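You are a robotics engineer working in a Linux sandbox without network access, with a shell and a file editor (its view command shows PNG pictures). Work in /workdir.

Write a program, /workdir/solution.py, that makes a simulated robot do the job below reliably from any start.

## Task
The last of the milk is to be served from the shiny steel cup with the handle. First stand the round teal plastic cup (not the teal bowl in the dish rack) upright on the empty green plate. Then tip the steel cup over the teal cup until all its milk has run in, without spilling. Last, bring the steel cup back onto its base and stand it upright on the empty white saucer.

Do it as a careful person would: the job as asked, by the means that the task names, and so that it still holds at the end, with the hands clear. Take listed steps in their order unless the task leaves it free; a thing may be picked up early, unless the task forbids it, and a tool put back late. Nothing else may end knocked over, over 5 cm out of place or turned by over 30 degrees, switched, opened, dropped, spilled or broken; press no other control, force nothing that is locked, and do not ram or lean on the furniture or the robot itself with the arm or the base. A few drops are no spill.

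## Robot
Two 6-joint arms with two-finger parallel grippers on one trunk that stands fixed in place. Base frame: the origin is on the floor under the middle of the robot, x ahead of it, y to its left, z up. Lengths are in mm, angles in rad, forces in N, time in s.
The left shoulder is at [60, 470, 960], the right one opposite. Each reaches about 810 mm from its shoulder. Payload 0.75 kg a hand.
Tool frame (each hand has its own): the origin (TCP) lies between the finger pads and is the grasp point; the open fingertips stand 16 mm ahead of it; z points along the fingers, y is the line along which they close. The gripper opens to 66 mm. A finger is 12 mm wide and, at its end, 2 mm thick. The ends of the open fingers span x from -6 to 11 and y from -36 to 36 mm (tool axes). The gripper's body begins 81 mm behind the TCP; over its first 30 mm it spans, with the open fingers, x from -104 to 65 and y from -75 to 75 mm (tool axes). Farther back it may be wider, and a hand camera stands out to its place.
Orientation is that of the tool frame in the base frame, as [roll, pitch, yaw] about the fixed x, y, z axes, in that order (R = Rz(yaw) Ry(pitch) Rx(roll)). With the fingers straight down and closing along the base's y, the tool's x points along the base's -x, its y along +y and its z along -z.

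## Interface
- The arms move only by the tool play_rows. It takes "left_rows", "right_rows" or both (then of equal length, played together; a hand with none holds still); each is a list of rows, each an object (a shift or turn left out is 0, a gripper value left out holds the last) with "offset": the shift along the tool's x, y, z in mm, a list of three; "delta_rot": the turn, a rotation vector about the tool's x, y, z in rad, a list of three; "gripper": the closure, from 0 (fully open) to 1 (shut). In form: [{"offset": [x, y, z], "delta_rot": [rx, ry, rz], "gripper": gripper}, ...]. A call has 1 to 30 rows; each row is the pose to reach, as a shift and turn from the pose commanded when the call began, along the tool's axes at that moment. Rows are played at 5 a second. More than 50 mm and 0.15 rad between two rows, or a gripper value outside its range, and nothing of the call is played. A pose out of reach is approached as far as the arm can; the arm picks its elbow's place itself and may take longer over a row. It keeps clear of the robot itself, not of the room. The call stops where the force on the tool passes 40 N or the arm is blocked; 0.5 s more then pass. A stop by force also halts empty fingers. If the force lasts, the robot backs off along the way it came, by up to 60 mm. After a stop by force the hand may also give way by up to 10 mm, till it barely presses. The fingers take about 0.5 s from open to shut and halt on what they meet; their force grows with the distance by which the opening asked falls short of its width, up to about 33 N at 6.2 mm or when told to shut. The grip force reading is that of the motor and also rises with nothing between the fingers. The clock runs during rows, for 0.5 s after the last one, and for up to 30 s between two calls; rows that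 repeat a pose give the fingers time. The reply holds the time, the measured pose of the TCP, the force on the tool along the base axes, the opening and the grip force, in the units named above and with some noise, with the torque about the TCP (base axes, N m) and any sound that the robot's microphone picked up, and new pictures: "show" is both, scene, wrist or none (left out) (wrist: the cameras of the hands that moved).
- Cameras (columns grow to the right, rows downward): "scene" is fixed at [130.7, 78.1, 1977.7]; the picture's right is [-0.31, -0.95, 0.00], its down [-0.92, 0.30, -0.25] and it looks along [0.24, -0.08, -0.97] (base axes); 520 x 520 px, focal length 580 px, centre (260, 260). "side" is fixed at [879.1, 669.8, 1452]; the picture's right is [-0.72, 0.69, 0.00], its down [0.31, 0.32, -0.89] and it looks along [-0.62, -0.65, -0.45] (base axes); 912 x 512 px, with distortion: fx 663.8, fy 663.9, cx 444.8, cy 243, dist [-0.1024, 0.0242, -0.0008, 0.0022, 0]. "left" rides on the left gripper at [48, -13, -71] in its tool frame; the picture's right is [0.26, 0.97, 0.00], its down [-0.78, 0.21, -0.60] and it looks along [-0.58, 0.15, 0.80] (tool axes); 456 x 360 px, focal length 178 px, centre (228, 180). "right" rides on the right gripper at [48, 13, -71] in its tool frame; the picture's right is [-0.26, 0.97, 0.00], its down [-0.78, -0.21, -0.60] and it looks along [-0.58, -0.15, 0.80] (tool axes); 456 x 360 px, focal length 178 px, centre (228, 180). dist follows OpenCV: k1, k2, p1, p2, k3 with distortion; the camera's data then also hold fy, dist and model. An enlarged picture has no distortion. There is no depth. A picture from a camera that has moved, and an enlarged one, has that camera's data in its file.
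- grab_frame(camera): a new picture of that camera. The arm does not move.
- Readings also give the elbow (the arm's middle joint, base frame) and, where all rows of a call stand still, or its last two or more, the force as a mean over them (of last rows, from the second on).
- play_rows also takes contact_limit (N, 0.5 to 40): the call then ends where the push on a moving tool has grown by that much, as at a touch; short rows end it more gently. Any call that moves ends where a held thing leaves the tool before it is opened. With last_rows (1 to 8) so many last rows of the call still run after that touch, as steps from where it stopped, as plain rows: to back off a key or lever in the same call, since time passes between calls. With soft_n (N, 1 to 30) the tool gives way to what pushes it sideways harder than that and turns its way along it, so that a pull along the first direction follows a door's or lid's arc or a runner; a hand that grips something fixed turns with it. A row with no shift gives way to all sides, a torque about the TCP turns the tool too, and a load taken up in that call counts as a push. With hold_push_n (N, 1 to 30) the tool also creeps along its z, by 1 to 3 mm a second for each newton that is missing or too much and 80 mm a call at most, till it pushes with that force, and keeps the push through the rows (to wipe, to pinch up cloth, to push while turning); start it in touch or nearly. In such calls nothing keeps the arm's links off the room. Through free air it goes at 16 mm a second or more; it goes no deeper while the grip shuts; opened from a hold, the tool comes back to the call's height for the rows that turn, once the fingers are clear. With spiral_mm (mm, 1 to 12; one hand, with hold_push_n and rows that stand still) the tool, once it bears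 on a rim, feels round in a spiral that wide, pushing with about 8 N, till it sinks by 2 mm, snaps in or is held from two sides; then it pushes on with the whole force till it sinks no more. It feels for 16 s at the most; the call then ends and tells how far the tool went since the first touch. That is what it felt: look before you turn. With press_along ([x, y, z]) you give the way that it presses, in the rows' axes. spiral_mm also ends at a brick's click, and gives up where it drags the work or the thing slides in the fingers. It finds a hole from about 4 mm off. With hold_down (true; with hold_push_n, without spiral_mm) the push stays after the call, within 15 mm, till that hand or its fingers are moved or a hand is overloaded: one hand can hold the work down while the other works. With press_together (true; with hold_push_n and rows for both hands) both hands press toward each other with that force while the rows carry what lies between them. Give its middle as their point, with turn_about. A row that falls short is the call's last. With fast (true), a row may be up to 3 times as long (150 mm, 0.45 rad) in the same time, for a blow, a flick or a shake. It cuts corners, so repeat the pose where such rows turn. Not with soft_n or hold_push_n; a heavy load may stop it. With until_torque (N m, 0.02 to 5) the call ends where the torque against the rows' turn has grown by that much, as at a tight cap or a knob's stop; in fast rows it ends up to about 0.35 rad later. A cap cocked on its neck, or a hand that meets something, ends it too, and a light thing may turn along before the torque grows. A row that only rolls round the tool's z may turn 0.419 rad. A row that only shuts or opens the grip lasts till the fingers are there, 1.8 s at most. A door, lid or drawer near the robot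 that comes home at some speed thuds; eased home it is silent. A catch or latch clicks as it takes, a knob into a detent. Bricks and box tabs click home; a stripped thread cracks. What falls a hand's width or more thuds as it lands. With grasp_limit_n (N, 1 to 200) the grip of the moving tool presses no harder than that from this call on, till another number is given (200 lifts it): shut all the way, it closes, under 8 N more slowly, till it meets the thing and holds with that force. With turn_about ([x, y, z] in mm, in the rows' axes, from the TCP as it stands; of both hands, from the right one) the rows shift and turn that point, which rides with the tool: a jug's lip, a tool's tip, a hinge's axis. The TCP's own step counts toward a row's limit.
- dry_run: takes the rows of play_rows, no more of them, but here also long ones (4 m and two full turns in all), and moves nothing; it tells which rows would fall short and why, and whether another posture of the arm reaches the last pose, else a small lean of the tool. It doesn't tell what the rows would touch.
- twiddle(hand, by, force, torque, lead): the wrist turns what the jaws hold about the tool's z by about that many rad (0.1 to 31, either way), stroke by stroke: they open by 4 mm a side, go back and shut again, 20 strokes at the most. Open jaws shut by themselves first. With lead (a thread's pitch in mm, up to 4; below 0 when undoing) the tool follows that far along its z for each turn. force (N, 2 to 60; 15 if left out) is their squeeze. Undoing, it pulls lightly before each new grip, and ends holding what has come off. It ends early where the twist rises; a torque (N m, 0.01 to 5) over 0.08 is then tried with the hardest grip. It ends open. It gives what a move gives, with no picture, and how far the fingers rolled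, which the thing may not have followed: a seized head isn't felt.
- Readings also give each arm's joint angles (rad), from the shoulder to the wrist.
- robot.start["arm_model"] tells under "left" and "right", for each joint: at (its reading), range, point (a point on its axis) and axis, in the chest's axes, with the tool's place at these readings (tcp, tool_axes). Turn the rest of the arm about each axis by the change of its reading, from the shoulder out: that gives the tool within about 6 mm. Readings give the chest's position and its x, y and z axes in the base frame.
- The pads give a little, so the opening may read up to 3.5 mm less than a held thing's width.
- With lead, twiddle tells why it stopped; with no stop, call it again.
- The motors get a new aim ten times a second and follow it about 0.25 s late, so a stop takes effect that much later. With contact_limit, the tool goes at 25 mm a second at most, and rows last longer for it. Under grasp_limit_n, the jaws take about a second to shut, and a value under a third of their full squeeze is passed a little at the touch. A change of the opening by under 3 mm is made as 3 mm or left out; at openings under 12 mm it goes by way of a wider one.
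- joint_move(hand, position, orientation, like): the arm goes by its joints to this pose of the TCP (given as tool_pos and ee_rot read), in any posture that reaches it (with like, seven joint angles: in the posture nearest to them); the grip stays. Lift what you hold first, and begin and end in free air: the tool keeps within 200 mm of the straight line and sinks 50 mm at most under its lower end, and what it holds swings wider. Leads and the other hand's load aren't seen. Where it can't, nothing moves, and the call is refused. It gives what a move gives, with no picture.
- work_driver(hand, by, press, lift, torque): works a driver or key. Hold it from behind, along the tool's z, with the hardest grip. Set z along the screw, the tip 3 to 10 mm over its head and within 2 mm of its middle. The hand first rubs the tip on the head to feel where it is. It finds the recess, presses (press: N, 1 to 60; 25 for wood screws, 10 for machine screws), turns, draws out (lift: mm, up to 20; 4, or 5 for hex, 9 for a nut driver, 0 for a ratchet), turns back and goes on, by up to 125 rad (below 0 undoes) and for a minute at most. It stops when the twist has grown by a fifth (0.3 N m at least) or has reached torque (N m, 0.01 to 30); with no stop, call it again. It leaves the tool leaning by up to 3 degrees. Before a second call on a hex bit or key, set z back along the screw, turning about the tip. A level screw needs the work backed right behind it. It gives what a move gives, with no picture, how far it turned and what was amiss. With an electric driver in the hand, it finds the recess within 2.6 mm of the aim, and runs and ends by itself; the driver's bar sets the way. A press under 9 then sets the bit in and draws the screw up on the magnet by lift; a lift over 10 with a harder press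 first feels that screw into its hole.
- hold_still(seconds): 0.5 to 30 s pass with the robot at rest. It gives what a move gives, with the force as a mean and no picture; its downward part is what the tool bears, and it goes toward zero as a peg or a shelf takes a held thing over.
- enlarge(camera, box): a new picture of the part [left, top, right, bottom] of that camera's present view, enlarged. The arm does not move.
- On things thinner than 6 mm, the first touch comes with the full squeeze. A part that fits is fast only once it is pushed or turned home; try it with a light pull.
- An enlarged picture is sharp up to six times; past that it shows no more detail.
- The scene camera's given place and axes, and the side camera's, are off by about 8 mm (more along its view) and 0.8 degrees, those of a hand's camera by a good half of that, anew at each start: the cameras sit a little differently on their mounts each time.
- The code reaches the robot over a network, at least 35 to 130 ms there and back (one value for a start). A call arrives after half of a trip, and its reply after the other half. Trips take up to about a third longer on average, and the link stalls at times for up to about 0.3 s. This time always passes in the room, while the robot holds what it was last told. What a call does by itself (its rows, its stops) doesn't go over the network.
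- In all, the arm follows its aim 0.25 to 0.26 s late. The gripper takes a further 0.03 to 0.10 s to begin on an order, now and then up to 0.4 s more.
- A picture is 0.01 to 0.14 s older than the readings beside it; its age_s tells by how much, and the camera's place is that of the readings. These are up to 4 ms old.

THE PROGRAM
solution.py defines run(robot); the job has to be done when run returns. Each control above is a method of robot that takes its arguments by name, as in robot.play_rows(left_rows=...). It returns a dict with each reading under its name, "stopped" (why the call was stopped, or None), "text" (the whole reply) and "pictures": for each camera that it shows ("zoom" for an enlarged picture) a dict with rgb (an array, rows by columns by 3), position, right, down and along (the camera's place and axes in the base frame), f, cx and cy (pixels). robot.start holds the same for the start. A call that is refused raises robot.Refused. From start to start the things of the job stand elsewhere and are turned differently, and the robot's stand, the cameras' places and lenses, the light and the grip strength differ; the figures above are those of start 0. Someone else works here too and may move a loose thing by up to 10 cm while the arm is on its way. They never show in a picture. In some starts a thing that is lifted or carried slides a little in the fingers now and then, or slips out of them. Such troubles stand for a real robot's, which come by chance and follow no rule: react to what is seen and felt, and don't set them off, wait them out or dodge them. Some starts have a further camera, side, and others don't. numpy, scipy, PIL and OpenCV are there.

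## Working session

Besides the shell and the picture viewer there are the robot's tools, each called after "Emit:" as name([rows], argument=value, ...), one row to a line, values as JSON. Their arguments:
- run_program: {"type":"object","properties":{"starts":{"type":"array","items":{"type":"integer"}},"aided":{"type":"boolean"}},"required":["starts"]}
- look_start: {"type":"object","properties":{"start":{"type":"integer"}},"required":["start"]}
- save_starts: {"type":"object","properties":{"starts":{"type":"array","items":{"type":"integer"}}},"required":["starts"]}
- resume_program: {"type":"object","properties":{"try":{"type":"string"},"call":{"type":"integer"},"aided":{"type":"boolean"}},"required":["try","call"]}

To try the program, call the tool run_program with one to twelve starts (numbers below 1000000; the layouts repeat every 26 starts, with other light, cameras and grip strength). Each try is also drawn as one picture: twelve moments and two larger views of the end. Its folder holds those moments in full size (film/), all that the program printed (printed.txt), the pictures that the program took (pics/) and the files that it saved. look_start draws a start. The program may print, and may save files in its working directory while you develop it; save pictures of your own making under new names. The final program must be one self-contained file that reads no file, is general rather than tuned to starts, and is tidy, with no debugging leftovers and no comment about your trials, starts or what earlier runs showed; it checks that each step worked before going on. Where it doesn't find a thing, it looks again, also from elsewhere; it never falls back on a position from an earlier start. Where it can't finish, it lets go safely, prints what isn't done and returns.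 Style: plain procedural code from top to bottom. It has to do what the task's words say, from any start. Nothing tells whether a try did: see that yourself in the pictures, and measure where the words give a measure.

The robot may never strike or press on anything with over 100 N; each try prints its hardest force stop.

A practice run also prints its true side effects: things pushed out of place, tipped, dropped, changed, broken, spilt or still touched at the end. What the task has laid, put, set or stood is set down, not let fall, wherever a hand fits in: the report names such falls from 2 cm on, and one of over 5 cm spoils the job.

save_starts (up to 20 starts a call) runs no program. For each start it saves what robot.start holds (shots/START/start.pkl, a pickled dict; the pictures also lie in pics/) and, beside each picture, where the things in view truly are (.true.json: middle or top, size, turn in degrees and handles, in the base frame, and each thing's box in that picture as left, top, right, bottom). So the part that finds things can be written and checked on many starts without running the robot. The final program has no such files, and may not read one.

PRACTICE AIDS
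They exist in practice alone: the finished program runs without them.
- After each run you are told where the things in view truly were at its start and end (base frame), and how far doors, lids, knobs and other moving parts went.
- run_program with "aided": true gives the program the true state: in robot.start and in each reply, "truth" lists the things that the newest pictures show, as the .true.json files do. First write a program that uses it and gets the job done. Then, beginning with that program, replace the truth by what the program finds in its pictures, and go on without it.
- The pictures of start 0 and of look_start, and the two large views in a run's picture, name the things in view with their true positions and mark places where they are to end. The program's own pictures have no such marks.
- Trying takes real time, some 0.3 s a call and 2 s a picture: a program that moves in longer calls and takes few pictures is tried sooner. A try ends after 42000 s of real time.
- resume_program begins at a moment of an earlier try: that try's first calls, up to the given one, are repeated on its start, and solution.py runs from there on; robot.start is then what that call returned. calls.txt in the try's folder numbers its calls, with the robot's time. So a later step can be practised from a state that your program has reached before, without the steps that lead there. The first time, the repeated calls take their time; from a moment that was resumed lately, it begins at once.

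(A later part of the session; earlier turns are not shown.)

```bash
cd /workdir; ls; ls runs | tail -12; wc -l dev/p1.py dev/p2.py dev/p3.py; cat dev/p1.py
```

```text
dev
pics
runs
shots
solution.py
start0
view
024_start12
024_start18
024_start2
024_start3
025_start11
026_start2
027_start2
028_start11
028_start12
028_start19
028_start2
028_start8
  345 dev/p1.py
  401 dev/p2.py
  562 dev/p3.py
 1308 total
"""Serves the last of the milk.

The teal cup is carried by its rim to the green plate. The steel cup (the "pot") is turned by its rim till its
handle is at hand, taken with one finger through the handle, emptied slowly and stood on the saucer.
Things are found by fitting their outlines to pictures, and the free hand's camera guides the working hand.
Poses are 4 x 4 matrices in mm and rad. A grasp is the tool's pose in the axes of the thing that it holds.
"""
import cv2
import numpy as np
from scipy.spatial.transform import Rotation

X, Y, UP = np.eye(3)
OTHER = {"left": "right", "right": "left"}
SIDE = {"left": 1, "right": -1}

# The arms: waist, shoulder, elbow, forearm roll, wrist pitch, wrist roll. The wrist is never let come straight.
SHOULDER = {"left": np.array([60.0, 470.0, 960.0]), "right": np.array([60.0, -470.0, 960.0])}
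UPPER_ARM, FOREARM, HAND, CRANK = 305.94, 300.0, 200.0, 0.1974
LOWEST = np.array([-1.65, -1.1, 0.52, -2.85, 0.2, -2.9])
HIGHEST = np.array([1.65, 1.15, 2.55, 2.85, 2.05, 2.9])
# The shoulder lifts the pot only while its burden, the mean reach of all the weight that it bears, is under this.
STRENGTH = 460.0
# Balls (x, y, z, radius; tool axes) that enclose the gripper behind its fingers, and one finger's corners.
GRIPPER = np.array([[0, y, -98, 26] for y in (-52, -26, 0, 26, 52)]
                   + [[-82, 0, -112, 32], [-45, 0, -118, 22], [48, 13, -80, 17], [48, -13, -80, 17],
                      [0, 0, -140, 36], [0, 0, -172, 34], [0, 0, -200, 40]], float)
FINGER = np.array([[8, 0, 16], [-3, 0, 16], [8, 2, 16], [-3, 2, 16], [19, 6, -43], [19, 25, -43],
                   [-28, 25, -56], [-28, 7, -56], [26, 7, -56], [26, 27, -56]], float)

# The things. outline: (radius, height) of the wall; rings: (radius, height, sign of the edge); paint: the mix of
# red, green and blue in which the thing stands out; sign: 0 where it may be lighter or darker than what is round it.
COUNTER = 900.0
WELL, LIFT = 10.0, 32.0
SLIDES = np.radians([180, 155, 205])
WORK_AREA = np.array([[270.0, -500.0], [780.0, 450.0]])
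SHAPES = {
    "cup": {"outline": [(23.5, 0), (43.5, 24), (48.8, 51)], "rings": [(46.0, 51, 1)], "oval": 1.026,
            "paint": (-0.7, 0, 0.6), "sign": 1, "sure": 0.4, "size": 58},
    "plate": {"outline": [(60, 9), (90, 21), (89.5, 23)], "rings": [(80.3, 22, 1), (84.4, 23, -1)], "oval": 1.0,
              "paint": (-0.5, 1, -0.5), "sign": 1, "sure": 0.4, "size": 92},
    "saucer": {"outline": [(45, 9), (70, 21), (69.5, 23)], "rings": [(65.2, 22.5, -1), (63.0, 22, 1)], "oval": 1.0,
               "paint": (0.5, 0.5, 0), "sign": 1, "sure": 0.3, "size": 72},
    "pot": {"outline": [(37, 0), (42, 39), (30, 85)], "rings": [(30, 85, 0), (28.3, 85, -1)], "oval": 1.0,
            "paint": (0.33, 0.34, 0.33), "sign": 0, "sure": 0.4, "size": 88},
}
HANDLE = np.array([[31, 0, 78], [73.8, 0, 71.7], [69.2, 0, 34.5], [39, 0, 22.5]])
HANDLE_RADIUS = 3.8
SHAKES = np.array([[0, 0, 0], [1, 1, 1], [-1, -1, -1], [0, 0, 0], [1, -1, 1], [-1, 1, -1],
                   [-1, -1, 1], [1, 1, -1], [-1, 1, 1], [1, -1, -1], [0, 0, 0]])
NAMES = {"cup": "teal cup", "plate": "green plate", "saucer": "white saucer", "pot": "steel cup"}

# Pouring. Stages: the pot's tilt (degrees), its gap over the cup's rim, and the rows that it takes to get there.
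LIP, LIP_AHEAD = np.array([-29.0, 0, 85]), 6.0
POUR = [(0, 38, 0), (42, 24, 18), (56, 12, 10), (66, 8, 7), (86, 7, 12), (102, 7, 10), (126, 8, 14)]

state = {}
world = {}


class Trouble(Exception):
    """A step did not work out."""


# ---------------------------------------------------------------- poses

def unit(v):
    return v / np.linalg.norm(v)


def shift(v):
    T = np.eye(4)
    T[:3, 3] = v
    return T


def turn(v):
    T = np.eye(4)
    T[:3, :3] = cv2.Rodrigues(np.asarray(v, float))[0]
    return T


def turn_about(point, v):
    return shift(point) @ turn(v) @ shift(-point)


def frame(origin, z, y):
    T = shift(origin)
    z = unit(z)
    y = unit(y - z * (y @ z))
    T[:3, :3] = np.column_stack([np.cross(y, z), y, z])
    return T


def inv(T):
    return np.linalg.inv(T)


def at(T, points):
    return points @ T[:3, :3].T + T[:3, 3]


def rotation(T):
    return Rotation.from_matrix(T[:3, :3]).as_rotvec()


def bearing(v):
    return np.arctan2(v[1], v[0])


def compass(angle):
    return np.array([np.cos(angle), np.sin(angle), 0.0])


def lean(T):
    """The turn that tips the vertical onto the pose's z."""
    axis = np.cross(UP, T[:3, 2])
    return axis * np.arccos(np.clip(T[2, 2], -1, 1)) / max(np.linalg.norm(axis), 1e-9)


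def tilt_of(T):
    return np.degrees(np.linalg.norm(lean(T)))


def standing(T):
    """The pose without its turn about its own axis."""
    return shift(T[:3, 3]) @ turn(lean(T))


def yaw(T):
    return bearing((turn(-lean(T)) @ T)[:3, 0])


def upright(origin, angle=0.0):
    return shift(origin) @ turn(angle * UP)


def raised(T, height):
    return shift(height * UP) @ T


def apart(A, B):
    """The distance between two things' feet, along the counter."""
    return np.linalg.norm(A[:2, 3] - B[:2, 3])


def steps(A, B, length, angle):
    """How many steps of that length and angle lead from one pose to the other."""
    far = np.linalg.norm(B[:3, 3] - A[:3, 3]) / length
    return max(1, int(np.ceil(max(far, np.linalg.norm(rotation(inv(A) @ B)) / angle))))


def between(A, B, length, angle):
    n, spin = steps(A, B, length, angle), rotation(inv(A) @ B)
    return [shift((B[:3, 3] - A[:3, 3]) * k / n) @ A @ turn(spin * k / n) for k in range(1, n + 1)]


def pointing(heading, pitch):
    """The tool's axes with the fingers along that heading, pitched down, and the hand's camera under them."""
    return turn(heading * UP) @ turn((pitch + np.pi / 2) * Y)


# ---------------------------------------------------------------- the arms' geometry

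def forward(hand, q):
    slope = q[1] + q[2] - np.pi / 2
    elbow = UPPER_ARM * np.array([np.sin(q[1] + CRANK), 0, np.cos(q[1] + CRANK)])
    wrist = upright(SHOULDER[hand], q[0]) @ shift(elbow) @ turn(slope * Y) @ shift(FOREARM * X)
    return wrist @ turn(q[3] * X) @ turn(q[4] * Y) @ turn(q[5] * X) @ shift(HAND * X) @ turn(np.pi / 2 * Y)


def inverse(hand, tool):
    wrist = tool[:3, 3] - HAND * tool[:3, 2] - SHOULDER[hand]
    d = np.clip(np.linalg.norm(wrist), 50, UPPER_ARM + FOREARM - 0.01)
    waist, rise = bearing(wrist), np.arctan2(wrist[2], np.hypot(wrist[0], wrist[1]))
    shoulder = np.pi / 2 - rise - CRANK - np.arccos((UPPER_ARM ** 2 + d * d - FOREARM ** 2) / (2 * UPPER_ARM * d))
    slope = np.arccos((FOREARM ** 2 + d * d - UPPER_ARM ** 2) / (2 * FOREARM * d)) - rise
    M = turn(-slope * Y) @ turn(-waist * UP) @ tool @ turn(-np.pi / 2 * Y)
    return np.array([waist, shoulder, slope + np.pi / 2 - shoulder, np.arctan2(M[1, 0], -M[2, 0]),
                     np.arccos(np.clip(M[0, 0], -1, 1)), np.arctan2(M[0, 1], M[0, 2])])


def slack(q):
    return np.minimum(q - LOWEST, HIGHEST - q)


def burden(hand, tool, pot):
    q = inverse(hand, tool)
    reaches = (np.array([at(tool, -HAND * UP), tool[:3, 3], pot[:3, 3]]) - SHOULDER[hand]) @ compass(q[0])
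    return 0.38 * UPPER_ARM * np.sin(q[1] + CRANK) + reaches @ [0.35, 0.15, 0.12]


def balls(hand, tool, opening=24.0):
    """Middles and radii of balls that enclose the fingers, the gripper and the forearm."""
    q = inverse(hand, tool)
    fingers = [[0, s * (opening / 2 + r / 2), z, r] for s in (-1, 1) for z, r in ((8, 9), (-15, 14), (-45, 24))]
    near = np.vstack([fingers, GRIPPER])
    wrist = tool[:3, 3] - HAND * tool[:3, 2]
    elbow = SHOULDER[hand] + UPPER_ARM * (np.sin(q[1] + CRANK) * compass(q[0]) + np.cos(q[1] + CRANK) * UP)
    arm = wrist + np.linspace(0.2, 1, 5)[:, None] * (elbow - wrist)
    return np.vstack([at(tool, near[:, :3]), arm]), np.r_[near[:, 3], np.full(5, 36.0)]


def circle(radius, height, oval=1.0, n=72):
    a = np.arange(n) * 2 * np.pi / n
    return np.stack([radius * oval * np.cos(a), radius / oval * np.sin(a), np.full(n, float(height))], 1)


def skin(kind, n=72):
    return np.vstack([circle(r, z, SHAPES[kind]["oval"], n) for r, z in SHAPES[kind]["outline"]])


def room(points, radii, skip=()):
    """How far balls stay from the things on the counter, whose places are known only roughly."""
    posts = [(T[:3, 3], SHAPES[kind]["outline"][1][0] + 12, T[2, 3] + SHAPES[kind]["outline"][-1][1])
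             for kind, T in world.items() if kind not in skip]
    if "pot" in world and "handle" not in skip:
        posts += [(at(world["pot"], r * X), 9, world["pot"][2, 3] + 83) for r in (40, 55, 70)]
    least = np.inf
    for middle, radius, top in posts:
        out, over = np.linalg.norm(points[:, :2] - middle[:2], axis=1) - radius, points[:, 2] - top
        gap = np.hypot(np.maximum(out, 0), np.maximum(over, 0)) + np.minimum(np.maximum(out, over), 0)
        least = min(least, np.min(gap - radii))
    return least


def body_room(kind, T):
    """How far the cup or the pot would stay from the other things in this pose."""
    if kind == "cup":
        return room(at(T, skin("cup", 12)), 0, ("cup",))
    return room(at(T, np.vstack([skin("pot", 12), HANDLE])), 0, ("pot", "handle"))


def clearance(hand, tool, skip=(), opening=24.0):
    """How far the arm stays from the counter, the things on it and the other arm."""
    points, radii = balls(hand, tool, opening)
    others, other_radii = balls(OTHER[hand], tool_pose(OTHER[hand]), 66.0)
    arms = np.min(np.linalg.norm(points[:, None] - others, axis=2) - radii[:, None] - other_radii) - 25
    return min(room(points, radii, skip), np.min(points[:, 2] - radii) - COUNTER, arms)


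def cost(hand, tools, skip=(), opening=24.0):
    """How awkward these poses are: 0 with room to spare at every joint and all round, infinite where one can't be."""
    qs = np.array([inverse(hand, tool) for tool in tools])
    if slack(qs).min() < 0 or np.abs(np.diff(qs, axis=0)).max(initial=0) > 2.0:
        return np.inf
    free = min(clearance(hand, tool, skip, opening) for tool in tools)
    if free < 5:
        return np.inf
    return np.sum(np.maximum(1 - slack(qs).min(0) / 0.25, 0) ** 2) + max(1 - free / 25, 0) ** 2


def cheapest(options, limit=np.inf):
    """Of (cost, choice) pairs, the one with the least cost; (infinity, None) if none stays under the limit."""
    return min((o for o in options if o[0] < limit), key=lambda o: o[0], default=(np.inf, None))


# ---------------------------------------------------------------- moving

def tool_pose(hand):
    reading = state["reading"]
    T = shift(reading[hand + "_tool_pos"])
    T[:3, :3] = Rotation.from_euler("xyz", reading[hand + "_ee_rot"]).as_matrix()
    return T


def opening_of(hand):
    return state["reading"][hand + "_opening"]


def play(hand, rows, **options):
    reply = state["reading"] = state["robot"].play_rows(**{hand + "_rows": rows}, **options)
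    if reply["stopped"]:
        state["drift"][hand] = np.array([0.0, 1, 0, 0, 0, 0])
        if state["held"] and "force" in reply["stopped"] and overload(hand, state["held"], [held_pose()]) > -15:
            state["strength"] -= 10
        raise Trouble(f"the {hand} arm was stopped: {reply['stopped']}")


def order_for(hand, q):
    """What to ask for so that the joints come to q: each trails by its friction, the shoulder more when reaching."""
    reach = np.linalg.norm(forward(hand, q)[:2, 3] - SHOULDER[hand][:2])
    trail = np.radians([0.12, 0.2 + 0.0013 * reach, 0.36, 0.15, 0.18, 0.18])
    return forward(hand, q + trail * (state["drift"][hand] - [0, 1, 0, 0, 0, 0]))


def follow(hand, path):
    """Moves through a list of joint angles, five a second; each call starts anew from where the arm has got to."""
    path = list(path)
    while path:
        q = inverse(hand, tool_pose(hand))
        first = last = order_for(hand, q)
        rows = []
        while path and len(rows) < 25:
            state["drift"][hand] = np.clip(state["drift"][hand] + (path[0] - q) / 0.002, -1, 1)
            q = path.pop(0)
            for last in between(last, order_for(hand, q), 45, 0.14):
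                move = inv(first) @ last
                rows.append({"offset": move[:3, 3].tolist(), "delta_rot": rotation(move).tolist()})
        play(hand, rows[:30])


def trace(hand, tools):
    path = np.array([inverse(hand, tool) for tool in [tool_pose(hand)] + tools])
    if slack(path[1:]).min() < min(-0.12, slack(path[0]).min() - 0.03) or np.abs(np.diff(path, axis=0)).max() > 1.0:
        raise Trouble(f"the {hand} arm does not reach")
    follow(hand, path[1:])


def line(hand, tool, length=15.0, angle=0.08):
    trace(hand, between(tool_pose(hand), tool, length, angle))


def settle(hand, tool, within=2.5):
    for _ in range(4):
        if steps(tool_pose(hand), tool, within, 0.02) == 1:
            return
        line(hand, tool, 5.0)


def travel(hand, tool):
    """Takes the empty hand through free air by its joints, over the top if the direct way is not clear."""
    start, goal = inverse(hand, tool_pose(hand)), inverse(hand, tool)
    ends = min(clearance(hand, T, opening=66.0) for T in (tool_pose(hand), tool))
    options = []
    for lift in (0.0, 0.12, 0.25, 0.4):
        up = np.array([0, -lift, 0, 0, 0, 0])
        path = [start]
        for q in (start + up, goal + up, goal):
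            n = int(np.ceil(np.max(np.abs(q - path[-1]) / [0.06, 0.06, 0.07, 0.14, 0.12, 0.14])))
            path += list(np.linspace(path[-1], q, n + 1)[1:])
        free = min(clearance(hand, forward(hand, q), opening=66.0) for q in path)
        options.append((lift + max(min(40, ends - 3) - free, 0), path[1:]))
    follow(hand, cheapest(options)[1])


def park(hand):
    """Takes the hand aside, out of the scene camera's way."""
    tool = shift([300, SIDE[hand] * 470, 1160]) @ pointing(0, 1.2)
    if steps(tool_pose(hand), tool, 60, 0.5) > 1:
        travel(hand, tool)


def open_to(hand, opening, **options):
    play(hand, [{"gripper": 1 - opening / 66}] * 2, **options)
```

```bash
cd /workdir; cat dev/p2.py
```

```text
# ---------------------------------------------------------------- pictures

def project(picture, points):
    d = points - picture["position"]
    depth = np.maximum(d @ picture["along"], 1.0)
    return np.stack([picture["cx"] + picture["f"] * (d @ picture["right"]) / depth,
                     picture["cy"] + picture["f"] * (d @ picture["down"]) / depth], -1)


def pixels_per_mm(picture, point):
    return picture["f"] / max((point - picture["position"]) @ picture["along"], 1.0)


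def moved_camera(picture, T):
    axes = {name: T[:3, :3] @ picture[name] for name in ("right", "down", "along")}
    return dict(picture, position=at(T, np.asarray(picture["position"])), **axes)


def lens(camera):
    """The camera's data as it stands now."""
    return state["lens"][camera] if camera == "scene" else moved_camera(state["lens"][camera], tool_pose(camera))


def middle(kind, T):
    return at(T, SHAPES[kind]["outline"][-1][1] / 2 * UP)


def blot(picture, points):
    hull = cv2.convexHull(np.clip(project(picture, points), -9999, 9999).astype(np.int32))
    cv2.fillConvexPoly(picture["mask"], hull, 0)
    cv2.polylines(picture["mask"], [hull], True, 0, int(picture["f"] / 45) % 30 + 1)


def snap(camera, around, radius=None):
    """A picture, enlarged to that radius round a point if one is given. Its mask is 0 where the robot is in the way."""
    view = lens(camera)
    if radius is None:
        picture = state["robot"].grab_frame(camera=camera)["pictures"][camera]
    else:
        size = np.array(view["rgb"].shape[1::-1])
        uv = project(view, around + radius * np.vstack([circle(np.cos(a), np.sin(a), n=8) for a in (-1.2, -0.6, 0, 0.6, 1.2)]))
        low, high = np.clip(uv.min(0), 0, size).astype(int), np.clip(uv.max(0), 0, size).astype(int)
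        if np.min(high - low) < 20:
            return None
        picture = state["robot"].enlarge(camera=camera, box=low.tolist() + high.tolist())["pictures"]["zoom"]
    picture = dict(picture, position=view["position"], mask=np.ones(picture["rgb"].shape[:2], np.float32))
    for hand in SIDE:
        if hand == camera:
            for s in (-1, 1):
                blot(picture, at(tool_pose(hand), (FINGER + opening_of(hand) / 2 * Y) * [1, s, 1]))
            continue
        for point, r in zip(*balls(hand, tool_pose(hand), opening_of(hand))):
            if 60 < (point - view["position"]) @ view["along"] < (around - view["position"]) @ view["along"] + 20:
                centre = np.clip(project(picture, point), -9999, 9999).astype(int).tolist()
                size = (r + 18 * (camera == "scene")) * pixels_per_mm(picture, point)
                cv2.circle(picture["mask"], centre, int(size), 0, -1)
    return picture


def sample(image, uv):
    grid = uv.reshape(-1, uv.shape[-2], 2).astype(np.float32)
    values = cv2.remap(image, grid[..., 0], grid[..., 1], cv2.INTER_LINEAR, borderMode=cv2.BORDER_CONSTANT)
    return values.reshape(uv.shape[:-1] + image.shape[2:])


def visible(picture, uv):
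    inside = np.all((uv > 3) & (uv < np.array(picture["mask"].shape[::-1]) - 4), axis=-1)
    return inside & (sample(picture["mask"], uv) > 0.5)


def tint(kind, picture, blur):
    if (kind, blur) not in picture:
        mix = np.log(picture["rgb"].astype(np.float32) + 20) @ np.float32(SHAPES[kind]["paint"])
        picture[kind, blur] = cv2.GaussianBlur(mix, (0, 0), blur)
    return picture[kind, blur]


def slopes(kind, picture, scale):
    """The directions in which the picture's tint rises, as vectors of length 1 where an edge is clear."""
    blur = max(0.7, 2 ** (round(2 * np.log2(0.8 * scale)) / 2))
    if (kind, blur, "slopes") not in picture:
        image = tint(kind, picture, blur)
        g = np.dstack([cv2.Sobel(image, cv2.CV_32F, 1, 0), cv2.Sobel(image, cv2.CV_32F, 0, 1)]) * np.float32(blur / 8)
        g /= np.sqrt((g * g).sum(2, keepdims=True) + np.float32(0.012 ** 2))
        picture[kind, blur, "slopes"] = g * picture["mask"][..., None]
    return picture[kind, blur, "slopes"]


# ---------------------------------------------------------------- fitting a thing's edges to a picture

def pieces(line_3d, line_2d, n, sign):
    s = np.r_[0, np.cumsum(np.linalg.norm(np.diff(line_2d, axis=0), axis=1))]
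    points = np.stack([np.interp(np.linspace(0, s[-1], n + 1), s, line_3d[:, i]) for i in range(3)], 1)
    return np.column_stack([points[:-1], points[1:], np.full(n, sign)])


def body_edges(kind, T, picture):
    """A thing's outline and rings as the camera sees them: rows of start, end (in its own axes) and sign."""
    shape, body = SHAPES[kind], skin(kind)
    uv = project(picture, at(T, body))
    order = cv2.convexHull(uv.astype(np.float32), returnPoints=False).ravel()
    order = np.r_[order, order[0]]
    edges = [pieces(body[order], uv[order], 120, shape["sign"])]
    for radius, height, sign in shape["rings"]:
        if unit(at(inv(T), picture["position"]) - height * UP)[2] > 0.12:
            ring = circle(radius, height, shape["oval"])[np.r_[0, 71:-1:-1]]
            edges.append(pieces(ring, project(picture, at(T, ring)), 60, sign))
    return np.vstack(edges)


def handle_edges(T, picture):
    eye, edges = at(inv(T), picture["position"]), []
    radii, heights = np.array(SHAPES["pot"]["outline"]).T
    for a, b in zip(HANDLE[:-1], HANDLE[1:]):
        side = HANDLE_RADIUS * unit(np.cross(b - a, a - eye))
        n = int(np.linalg.norm(np.cross(b - a, unit(a - eye))) / 3) + 1
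        for s in (side, -side):
            points = a + s + np.linspace(0.1, 0.9, n + 1)[:, None] * (b - a)
            ray = points[:-1, None] + np.arange(3, 140, 4)[:, None] * unit(eye - a)
            inside = np.hypot(ray[..., 0], ray[..., 1]) < np.interp(ray[..., 2], heights, radii, left=0, right=0)
            edges.append(np.column_stack([points[:-1], points[1:], np.zeros(n)])[~inside.any(1)])
    return np.vstack(edges)


def all_edges(kind, T, picture, handle):
    edges = body_edges(kind, T, picture)
    return np.vstack([edges, handle_edges(T, picture)]) if kind == "pot" and handle else edges


def laid_out(edges, T, picture):
    """The edges' middles in the room, and their runs and outward normals in the picture."""
    a, b = at(T, edges[:, :3]), at(T, edges[:, 3:6])
    run = project(picture, b) - project(picture, a)
    return (a + b) / 2, run, run[:, ::-1] * [1, -1] / np.maximum(np.linalg.norm(run, axis=1), 1e-6)[:, None]


def agreement(kind, edges, T, picture, shifts=np.zeros((1, 3))):
    """For each shift of the thing and each edge, how well the picture has an edge there: -1 to 1."""
    points, _, normal = laid_out(edges, T, picture)
    g = sample(slopes(kind, picture, pixels_per_mm(picture, T[:3, 3])), project(picture, shifts[:, None] + points))
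    inward = -g[..., 0] * normal[:, 0] - g[..., 1] * normal[:, 1]
    across = g[..., 0] * normal[:, 1] - g[..., 1] * normal[:, 0]
    return np.where(edges[:, 6] == 0, inward ** 2 - across ** 2, edges[:, 6] * inward * np.abs(inward))


def quality(kind, T, picture, handle):
    edges = all_edges(kind, T, picture, handle)
    seen = visible(picture, project(picture, laid_out(edges, T, picture)[0]))
    return agreement(kind, edges, T, picture).sum() / max(seen.sum(), 0.55 * len(edges))


def coloured(kind, T, picture):
    """Whether the picture has the thing's colour just inside its outline."""
    uv = project(picture, at(T, body_edges(kind, T, picture)[:120, :3]))
    uv = uv.mean(0) + (0.92 if kind == "cup" else 0.75) * (uv - uv.mean(0))
    r, g, b = sample(picture["rgb"], uv)[visible(picture, uv)].T + 10.0
    grey = np.maximum(np.maximum(r, g), b) < 1.4 * np.minimum(np.minimum(r, g), b)
    right = {"cup": (g > 1.35 * r) & (b > 1.35 * r) & (b > 0.85 * g), "plate": (g > 1.15 * r) & (g > 1.15 * b),
             "saucer": grey & (g > 140), "pot": grey}[kind]
    return len(right) > 25 and right.mean() > 0.55


def likely(kind, T, picture, shifts, count, handle):
    """The few shifts of a pose that fit the picture best, as (score, pose)."""
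    score = agreement(kind, all_edges(kind, T, picture, handle)[::2], T, picture, shifts).mean(1)
    found = []
    for _ in range(count):
        i = np.argmax(score)
        found.append((score[i], shift(shifts[i]) @ T))
        score[np.linalg.norm(shifts - shifts[i], axis=1) < 9] = -1
    return found


def edge_offsets(kind, picture, uv, run, normal, sign, reach):
    """How far along its normal the picture's edge lies from each piece, and how strong it is."""
    s = np.arange(-np.ceil(reach) - 1, np.ceil(reach) + 1.1, 0.5)
    across = uv[:, None] + s[:, None] * normal[:, None]
    profile = sum(sample(tint(kind, picture, 0.7), across + k * run[:, None]) for k in (-0.33, 0, 0.33)) / 3
    usable = visible(picture, across[:, [0, -1]]).all(1)[:, None]
    fall = cv2.blur((profile[:, :-2] - profile[:, 2:]) * usable, (1, 5)) * usable
    g = np.where(sign[:, None] == 0, np.abs(fall), np.maximum(fall * sign[:, None], 0))
    peak = g[:, 1:-1] * ((g[:, 1:-1] >= g[:, :-2]) & (g[:, 1:-1] > g[:, 2:]))
    i, k = np.arange(len(uv)), np.argmax(peak * np.exp(-(s[2:-2] / reach) ** 2), 1)
    left, centre, right = g[i, k], g[i, k + 1], g[i, k + 2]
    return s[k + 2] + 0.25 * np.clip((right - left) / np.maximum(2 * centre - left - right, 1e-6), -1, 1), peak[i, k]


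def refine(kind, start, picture, handle, depth, tilt, spin):
    """Draws a pose onto the picture's edges; depth (mm), tilt and spin (rad) say how far it may be off in these."""
    pivot = middle(kind, start)
    scale, ray = pixels_per_mm(picture, pivot), unit(pivot - picture["position"])
    prior = np.zeros((6, 6))
    prior[:3, :3] = np.eye(3) / 30 ** 2 + np.outer(ray, ray) / depth ** 2
    prior[3:, 3:] = start[:3, :3] @ np.diag(1 / np.array([tilt, tilt, spin]) ** 2) @ start[:3, :3].T
    x, T = np.zeros(6), start
    for reach in np.maximum(scale * np.array([4, 3, 2, 1.5, 1.2, 1.2]), 1.5):
        edges = all_edges(kind, T, picture, handle)
        points, run, normal = laid_out(edges, T, picture)
        uv = project(picture, points)
        offset, strength = edge_offsets(kind, picture, uv, run, normal, edges[:, 6], reach)
        nudges = [axis + 0 * points for axis in np.eye(3)] + [np.cross(axis, points - pivot - x[:3]) for axis in np.eye(3)]
        J = np.column_stack([((project(picture, points + 0.001 * d) - uv) * normal).sum(1) / 0.001 for d in nudges])
        dx = np.zeros(6)
        for _ in range(4):
            w = strength / (strength + 0.04) / (1 + ((offset - J @ dx) / (0.35 * reach)) ** 2) ** 2 / max(scale, 1) ** 2
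            dx = np.linalg.solve(J.T @ (w[:, None] * J) + prior, J.T @ (w * offset) - prior @ x)
        x += dx
        T = shift(x[:3]) @ turn_about(pivot, x[3:]) @ start
    return T


def with_handle(T, picture):
    """The pot's pose turned about its axis till the handle fits, or None if no handle stands out."""
    angles, score = np.radians(np.arange(0, 360, 3.0)), []
    for angle in angles:
        turned = T @ turn(angle * UP)
        edges = handle_edges(turned, picture)
        score.append(agreement("pot", edges, turned, picture).sum() / np.sqrt(len(edges) + 20) if len(edges) else 0)
    best = np.argmax(score)
    rival = np.max(np.array(score)[np.cos(angles - angles[best]) < np.cos(0.5)])
    return T @ turn(angles[best] * UP) if score[best] > max(1.3, 1.2 * rival) else None


def shifts_round(point, picture, reach):
    """A grid of shifts, as fine across the view and along it as the picture can tell apart."""
    view = point - picture["position"]
    grid = np.arange(-reach, reach + 0.1, max(1.6, reach / 25, 1.1 / pixels_per_mm(picture, point)))
    deep = min(reach + 2, 30)
    n = min(round(deep / (0.025 * np.linalg.norm(view))), 5)
    depths = np.arange(-n, n + 1) * deep / max(n, 1)
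    return np.stack(np.meshgrid(grid, grid, depths), -1).reshape(-1, 3) @ frame(point, view, picture["down"])[:3, :3].T


def best_near(kind, guess, picture, reach, handle, tilt, spin):
    """Tries shaken starts within reach of a guess, then close round the best so far. Straying counts against a pose."""
    ray, spread = unit(middle(kind, guess) - picture["position"]), np.array([tilt, tilt, spin])
    best, chosen = -np.inf, guess
    for k, shake in enumerate(SHAKES):
        centre, span, count = (guess, reach, 3) if k < 3 else (chosen, min(reach, 5), 1)
        pivot = middle(kind, centre)
        centre = turn_about(pivot, centre[:3, :3] @ (shake * spread / 2)) @ centre
        for _, T in likely(kind, centre, picture, shifts_round(pivot, picture, span), count, handle):
            for _ in range(2):
                T = refine(kind, T, picture, handle, min(reach, 15), 0.7 * tilt, min(0.6 * spin, 0.2))
                stray = np.r_[rotation(inv(guess) @ T) / spread, (middle(kind, T) - middle(kind, guess)) @ ray / reach]
                score = quality(kind, T, picture, handle) - 0.015 * stray @ stray
                if score > best:
                    best, chosen = score, T
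        if k == 2 and best < 0.4 * SHAPES[kind]["sure"]:
            break
    return chosen


def fit(kind, guess, picture, reach, turned, tilt):
    """The best pose within reach of a guess and its quality. turned: the guess's turn about its axis can be trusted."""
    T = best_near(kind, guess, picture, reach, turned, tilt, 2.0 if kind == "cup" and not turned else tilt / 2)
    if kind == "pot" and not turned and quality(kind, T, picture, False) > 0.5 * SHAPES[kind]["sure"]:
        handled = with_handle(T, picture)
        if handled is None:
            return 0.0, T
        T = best_near(kind, handled, picture, 5, True, 0.03, 0.12)
    return quality(kind, T, picture, True) * coloured(kind, T, picture), T


def portrait(camera, kind, T, margin, behind):
    """An enlarged picture of a thing. behind: None, or the kind and pose of another thing that hides part of it."""
    picture = snap(camera, middle(kind, T), SHAPES[kind]["size"] + margin)
    if picture is not None and behind is not None:
        blot(picture, at(behind[1], skin(behind[0], 24)))
    return picture


def sight(camera, kind, guess, reach, turned=False, tilt=0.06, behind=None):
    """The pose of a thing near a guess as this camera sees it, or None."""
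    picture = portrait(camera, kind, guess, reach, behind)
    score, T = (0, None) if picture is None else fit(kind, guess, picture, reach, turned, tilt)
    return T if score > SHAPES[kind]["sure"] * (0.8 if turned else 1) else None


def still_there(camera, kind, T, behind):
    picture = portrait(camera, kind, T, 6, behind)
    return picture is not None and fit(kind, T, picture, 4, True, 0.02)[0] > 0.6 * SHAPES[kind]["sure"]


def search(camera, kind, low, high):
    """Looks for an upright thing anywhere between two corners on the counter; its pose or None."""
    picture = snap(camera, np.r_[(low + high) / 2, COUNTER])
    tile, heights = (160, [0]) if camera == "scene" else (70, [-22, 0, 22])
    found = []
    for x in np.arange(low[0] + tile / 2, high[0] + tile / 2, tile):
        for y in np.arange(low[1] + tile / 2, high[1] + tile / 2, tile):
            T = upright([x, y, COUNTER])
            scale = pixels_per_mm(picture, T[:3, 3])
            if scale < 2 and visible(picture, project(picture, at(T, circle(0.6 * tile, 30, n=8)))).any():
                grid = np.arange(-tile / 2, tile / 2, max(2.0, 1.1 / scale))
                found += likely(kind, T, picture, np.stack(np.meshgrid(grid, grid, heights), -1).reshape(-1, 3), 3, False)
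    tried = []
    for score, T in sorted(found, key=lambda f: -f[0])[:25]:
        if len(tried) < 4 and score > 0.12 and coloured(kind, T, picture) and all(apart(T, t) > 30 for t in tried):
            tried.append(T)
            T = sight(camera, kind, T, 20, tilt=0.03 if camera == "scene" else 0.06)
            if T is not None:
                return T
    return None


def search_round(hand, kind, spot, reach):
    return search(hand, kind, np.maximum(spot - reach, WORK_AREA[0]), np.minimum(spot + reach, WORK_AREA[1]))


def calibrate(hand):
    """Finds where the hand's camera truly sits, from its fingertips, seen against two different backgrounds."""
    shots = []
    for tool in (shift([380, SIDE[hand] * 350, 1110]) @ pointing(-0.4 * SIDE[hand], 1.45), None):
        park(hand) if tool is None else travel(hand, tool)
        shots.append(state["robot"].enlarge(camera=hand, box=[114, 90, 342, 270])["pictures"]["zoom"])
    view = moved_camera(shots[1], inv(tool_pose(hand)))
    bright = cv2.GaussianBlur(np.maximum(shots[0]["rgb"], shots[1]["rgb"]).max(2).astype(np.float32), (0, 0), 0.7)
    rows, columns = np.indices(bright.shape)
    A, b, half = np.zeros((3, 3)), np.zeros(3), opening_of(hand) / 2
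    for s in (-1, 1):
        tip, beyond = project(view, np.array([[11, s * (half + 1), 16], [12, s * (half + 0.5), 16]]))
        near = np.hypot(columns - tip[0], rows - tip[1]) < 0.22 * view["f"]
        dark, light = np.percentile(bright[near], [4, 70])
        blob = ((bright < dark + 0.35 * (light - dark)) & near).astype(np.uint8)
        count, labels, stats, _ = cv2.connectedComponentsWithStats(cv2.morphologyEx(blob, cv2.MORPH_OPEN, np.ones((3, 3))))
        if count < 2:
            return
        finger = np.argwhere(labels == 1 + np.argmax(stats[1:, 4]))[:, ::-1]
        out = finger @ unit(beyond - tip)
        u, v = (finger[out > out.max() - 1].mean(0) - [view["cx"], view["cy"]]) / view["f"]
        ray = unit(view["along"] + u * view["right"] + v * view["down"])
        across = np.eye(3) - np.outer(ray, ray)
        A, b = A + across, b + across @ [7.7, s * (half + 0.45), 16.2]
    position = np.linalg.solve(A, b)
    if np.linalg.norm(position - view["position"]) < 15:
        state["lens"][hand]["position"] = position


# ---------------------------------------------------------------- knowing where things are

def note(kind, T):
    """Remembers a thing as standing upright where it was seen, on the counter or in a dish."""
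    dishes = [dish for dish in ("plate", "saucer") if kind in ("cup", "pot") and dish in world]
    height = COUNTER + WELL * any(apart(T, world[dish]) < 60 for dish in dishes)
    world[kind] = upright([T[0, 3], T[1, 3], height], yaw(T))


def looking(hand, heading, pitch, point, distance):
    """The tool pose from which its camera sees a point at that distance, between the fingers."""
    ray = distance * unit(np.array([-0.21, 0.13 * SIDE[hand], 0.97]))
    return shift(point) @ pointing(heading, pitch) @ shift(-ray - state["lens"][hand]["position"])


def overlook(hands, point, distance):
    """Brings the camera of one of these hands steeply over a point, and tells which."""
    options = []
    for hand in hands:
        for pitch in np.arange(0.5, 1.25, 0.1):
            tool = looking(hand, bearing(point - SHOULDER[hand]), pitch, point, distance)
            far = np.linalg.norm(point - SHOULDER[hand]) / 500
            options.append((cost(hand, [tool], opening=66.0) - 2 * pitch + far, (hand, tool)))
    choice = cheapest(options)[1]
    if choice is None:
        raise Trouble("no hand's camera can be brought over the place")
    travel(*choice)
    return choice[0]


def find(kind):
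    """Looks for a thing where it last was, then all over the scene picture, then with the hands' cameras."""
    doubted = state["missed"].count(kind) % 3 == 2
    T = sight("scene", kind, world[kind], 25, tilt=0.03) if kind in world and not doubted else None
    if T is None and not doubted:
        T = search("scene", kind, *WORK_AREA)
    if T is not None:
        ray = middle(kind, T) - lens("scene")["position"]
        T = shift(ray * (COUNTER + WELL / 2 - T[2, 3]) / ray[2]) @ T
    spots = [world[kind][:2, 3]] if kind in world else []
    for spot in spots + [(600, 100), (600, -200), (380, 220), (380, -220), (700, 150), (700, -300)]:
        if T is None:
            hand = overlook(SIDE, np.r_[spot, COUNTER + 30], 310)
            T = search_round(hand, kind, np.array(spot), 210)
            park(hand)
    if T is None:
        raise Trouble(f"the {NAMES[kind]} is not to be seen standing on the counter")
    note(kind, T)


def stands_on(kind, dish):
    return kind in world and dish in world and apart(world[kind], world[dish]) < {"cup": 30, "pot": 18}[kind]


def milk_in_cup():
    """Whether the teal cup is white inside, as far as the scene camera sees into it."""
    picture = portrait("scene", "cup", world["cup"], 10, None)
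    uv = project(picture, at(world["cup"], np.vstack([circle(r, 20) for r in (6, 12, 18)])))
    red, green, _ = sample(picture["rgb"], uv)[visible(picture, uv)].T
    return np.sum(red > 0.75 * green) >= len(red) / 3
```

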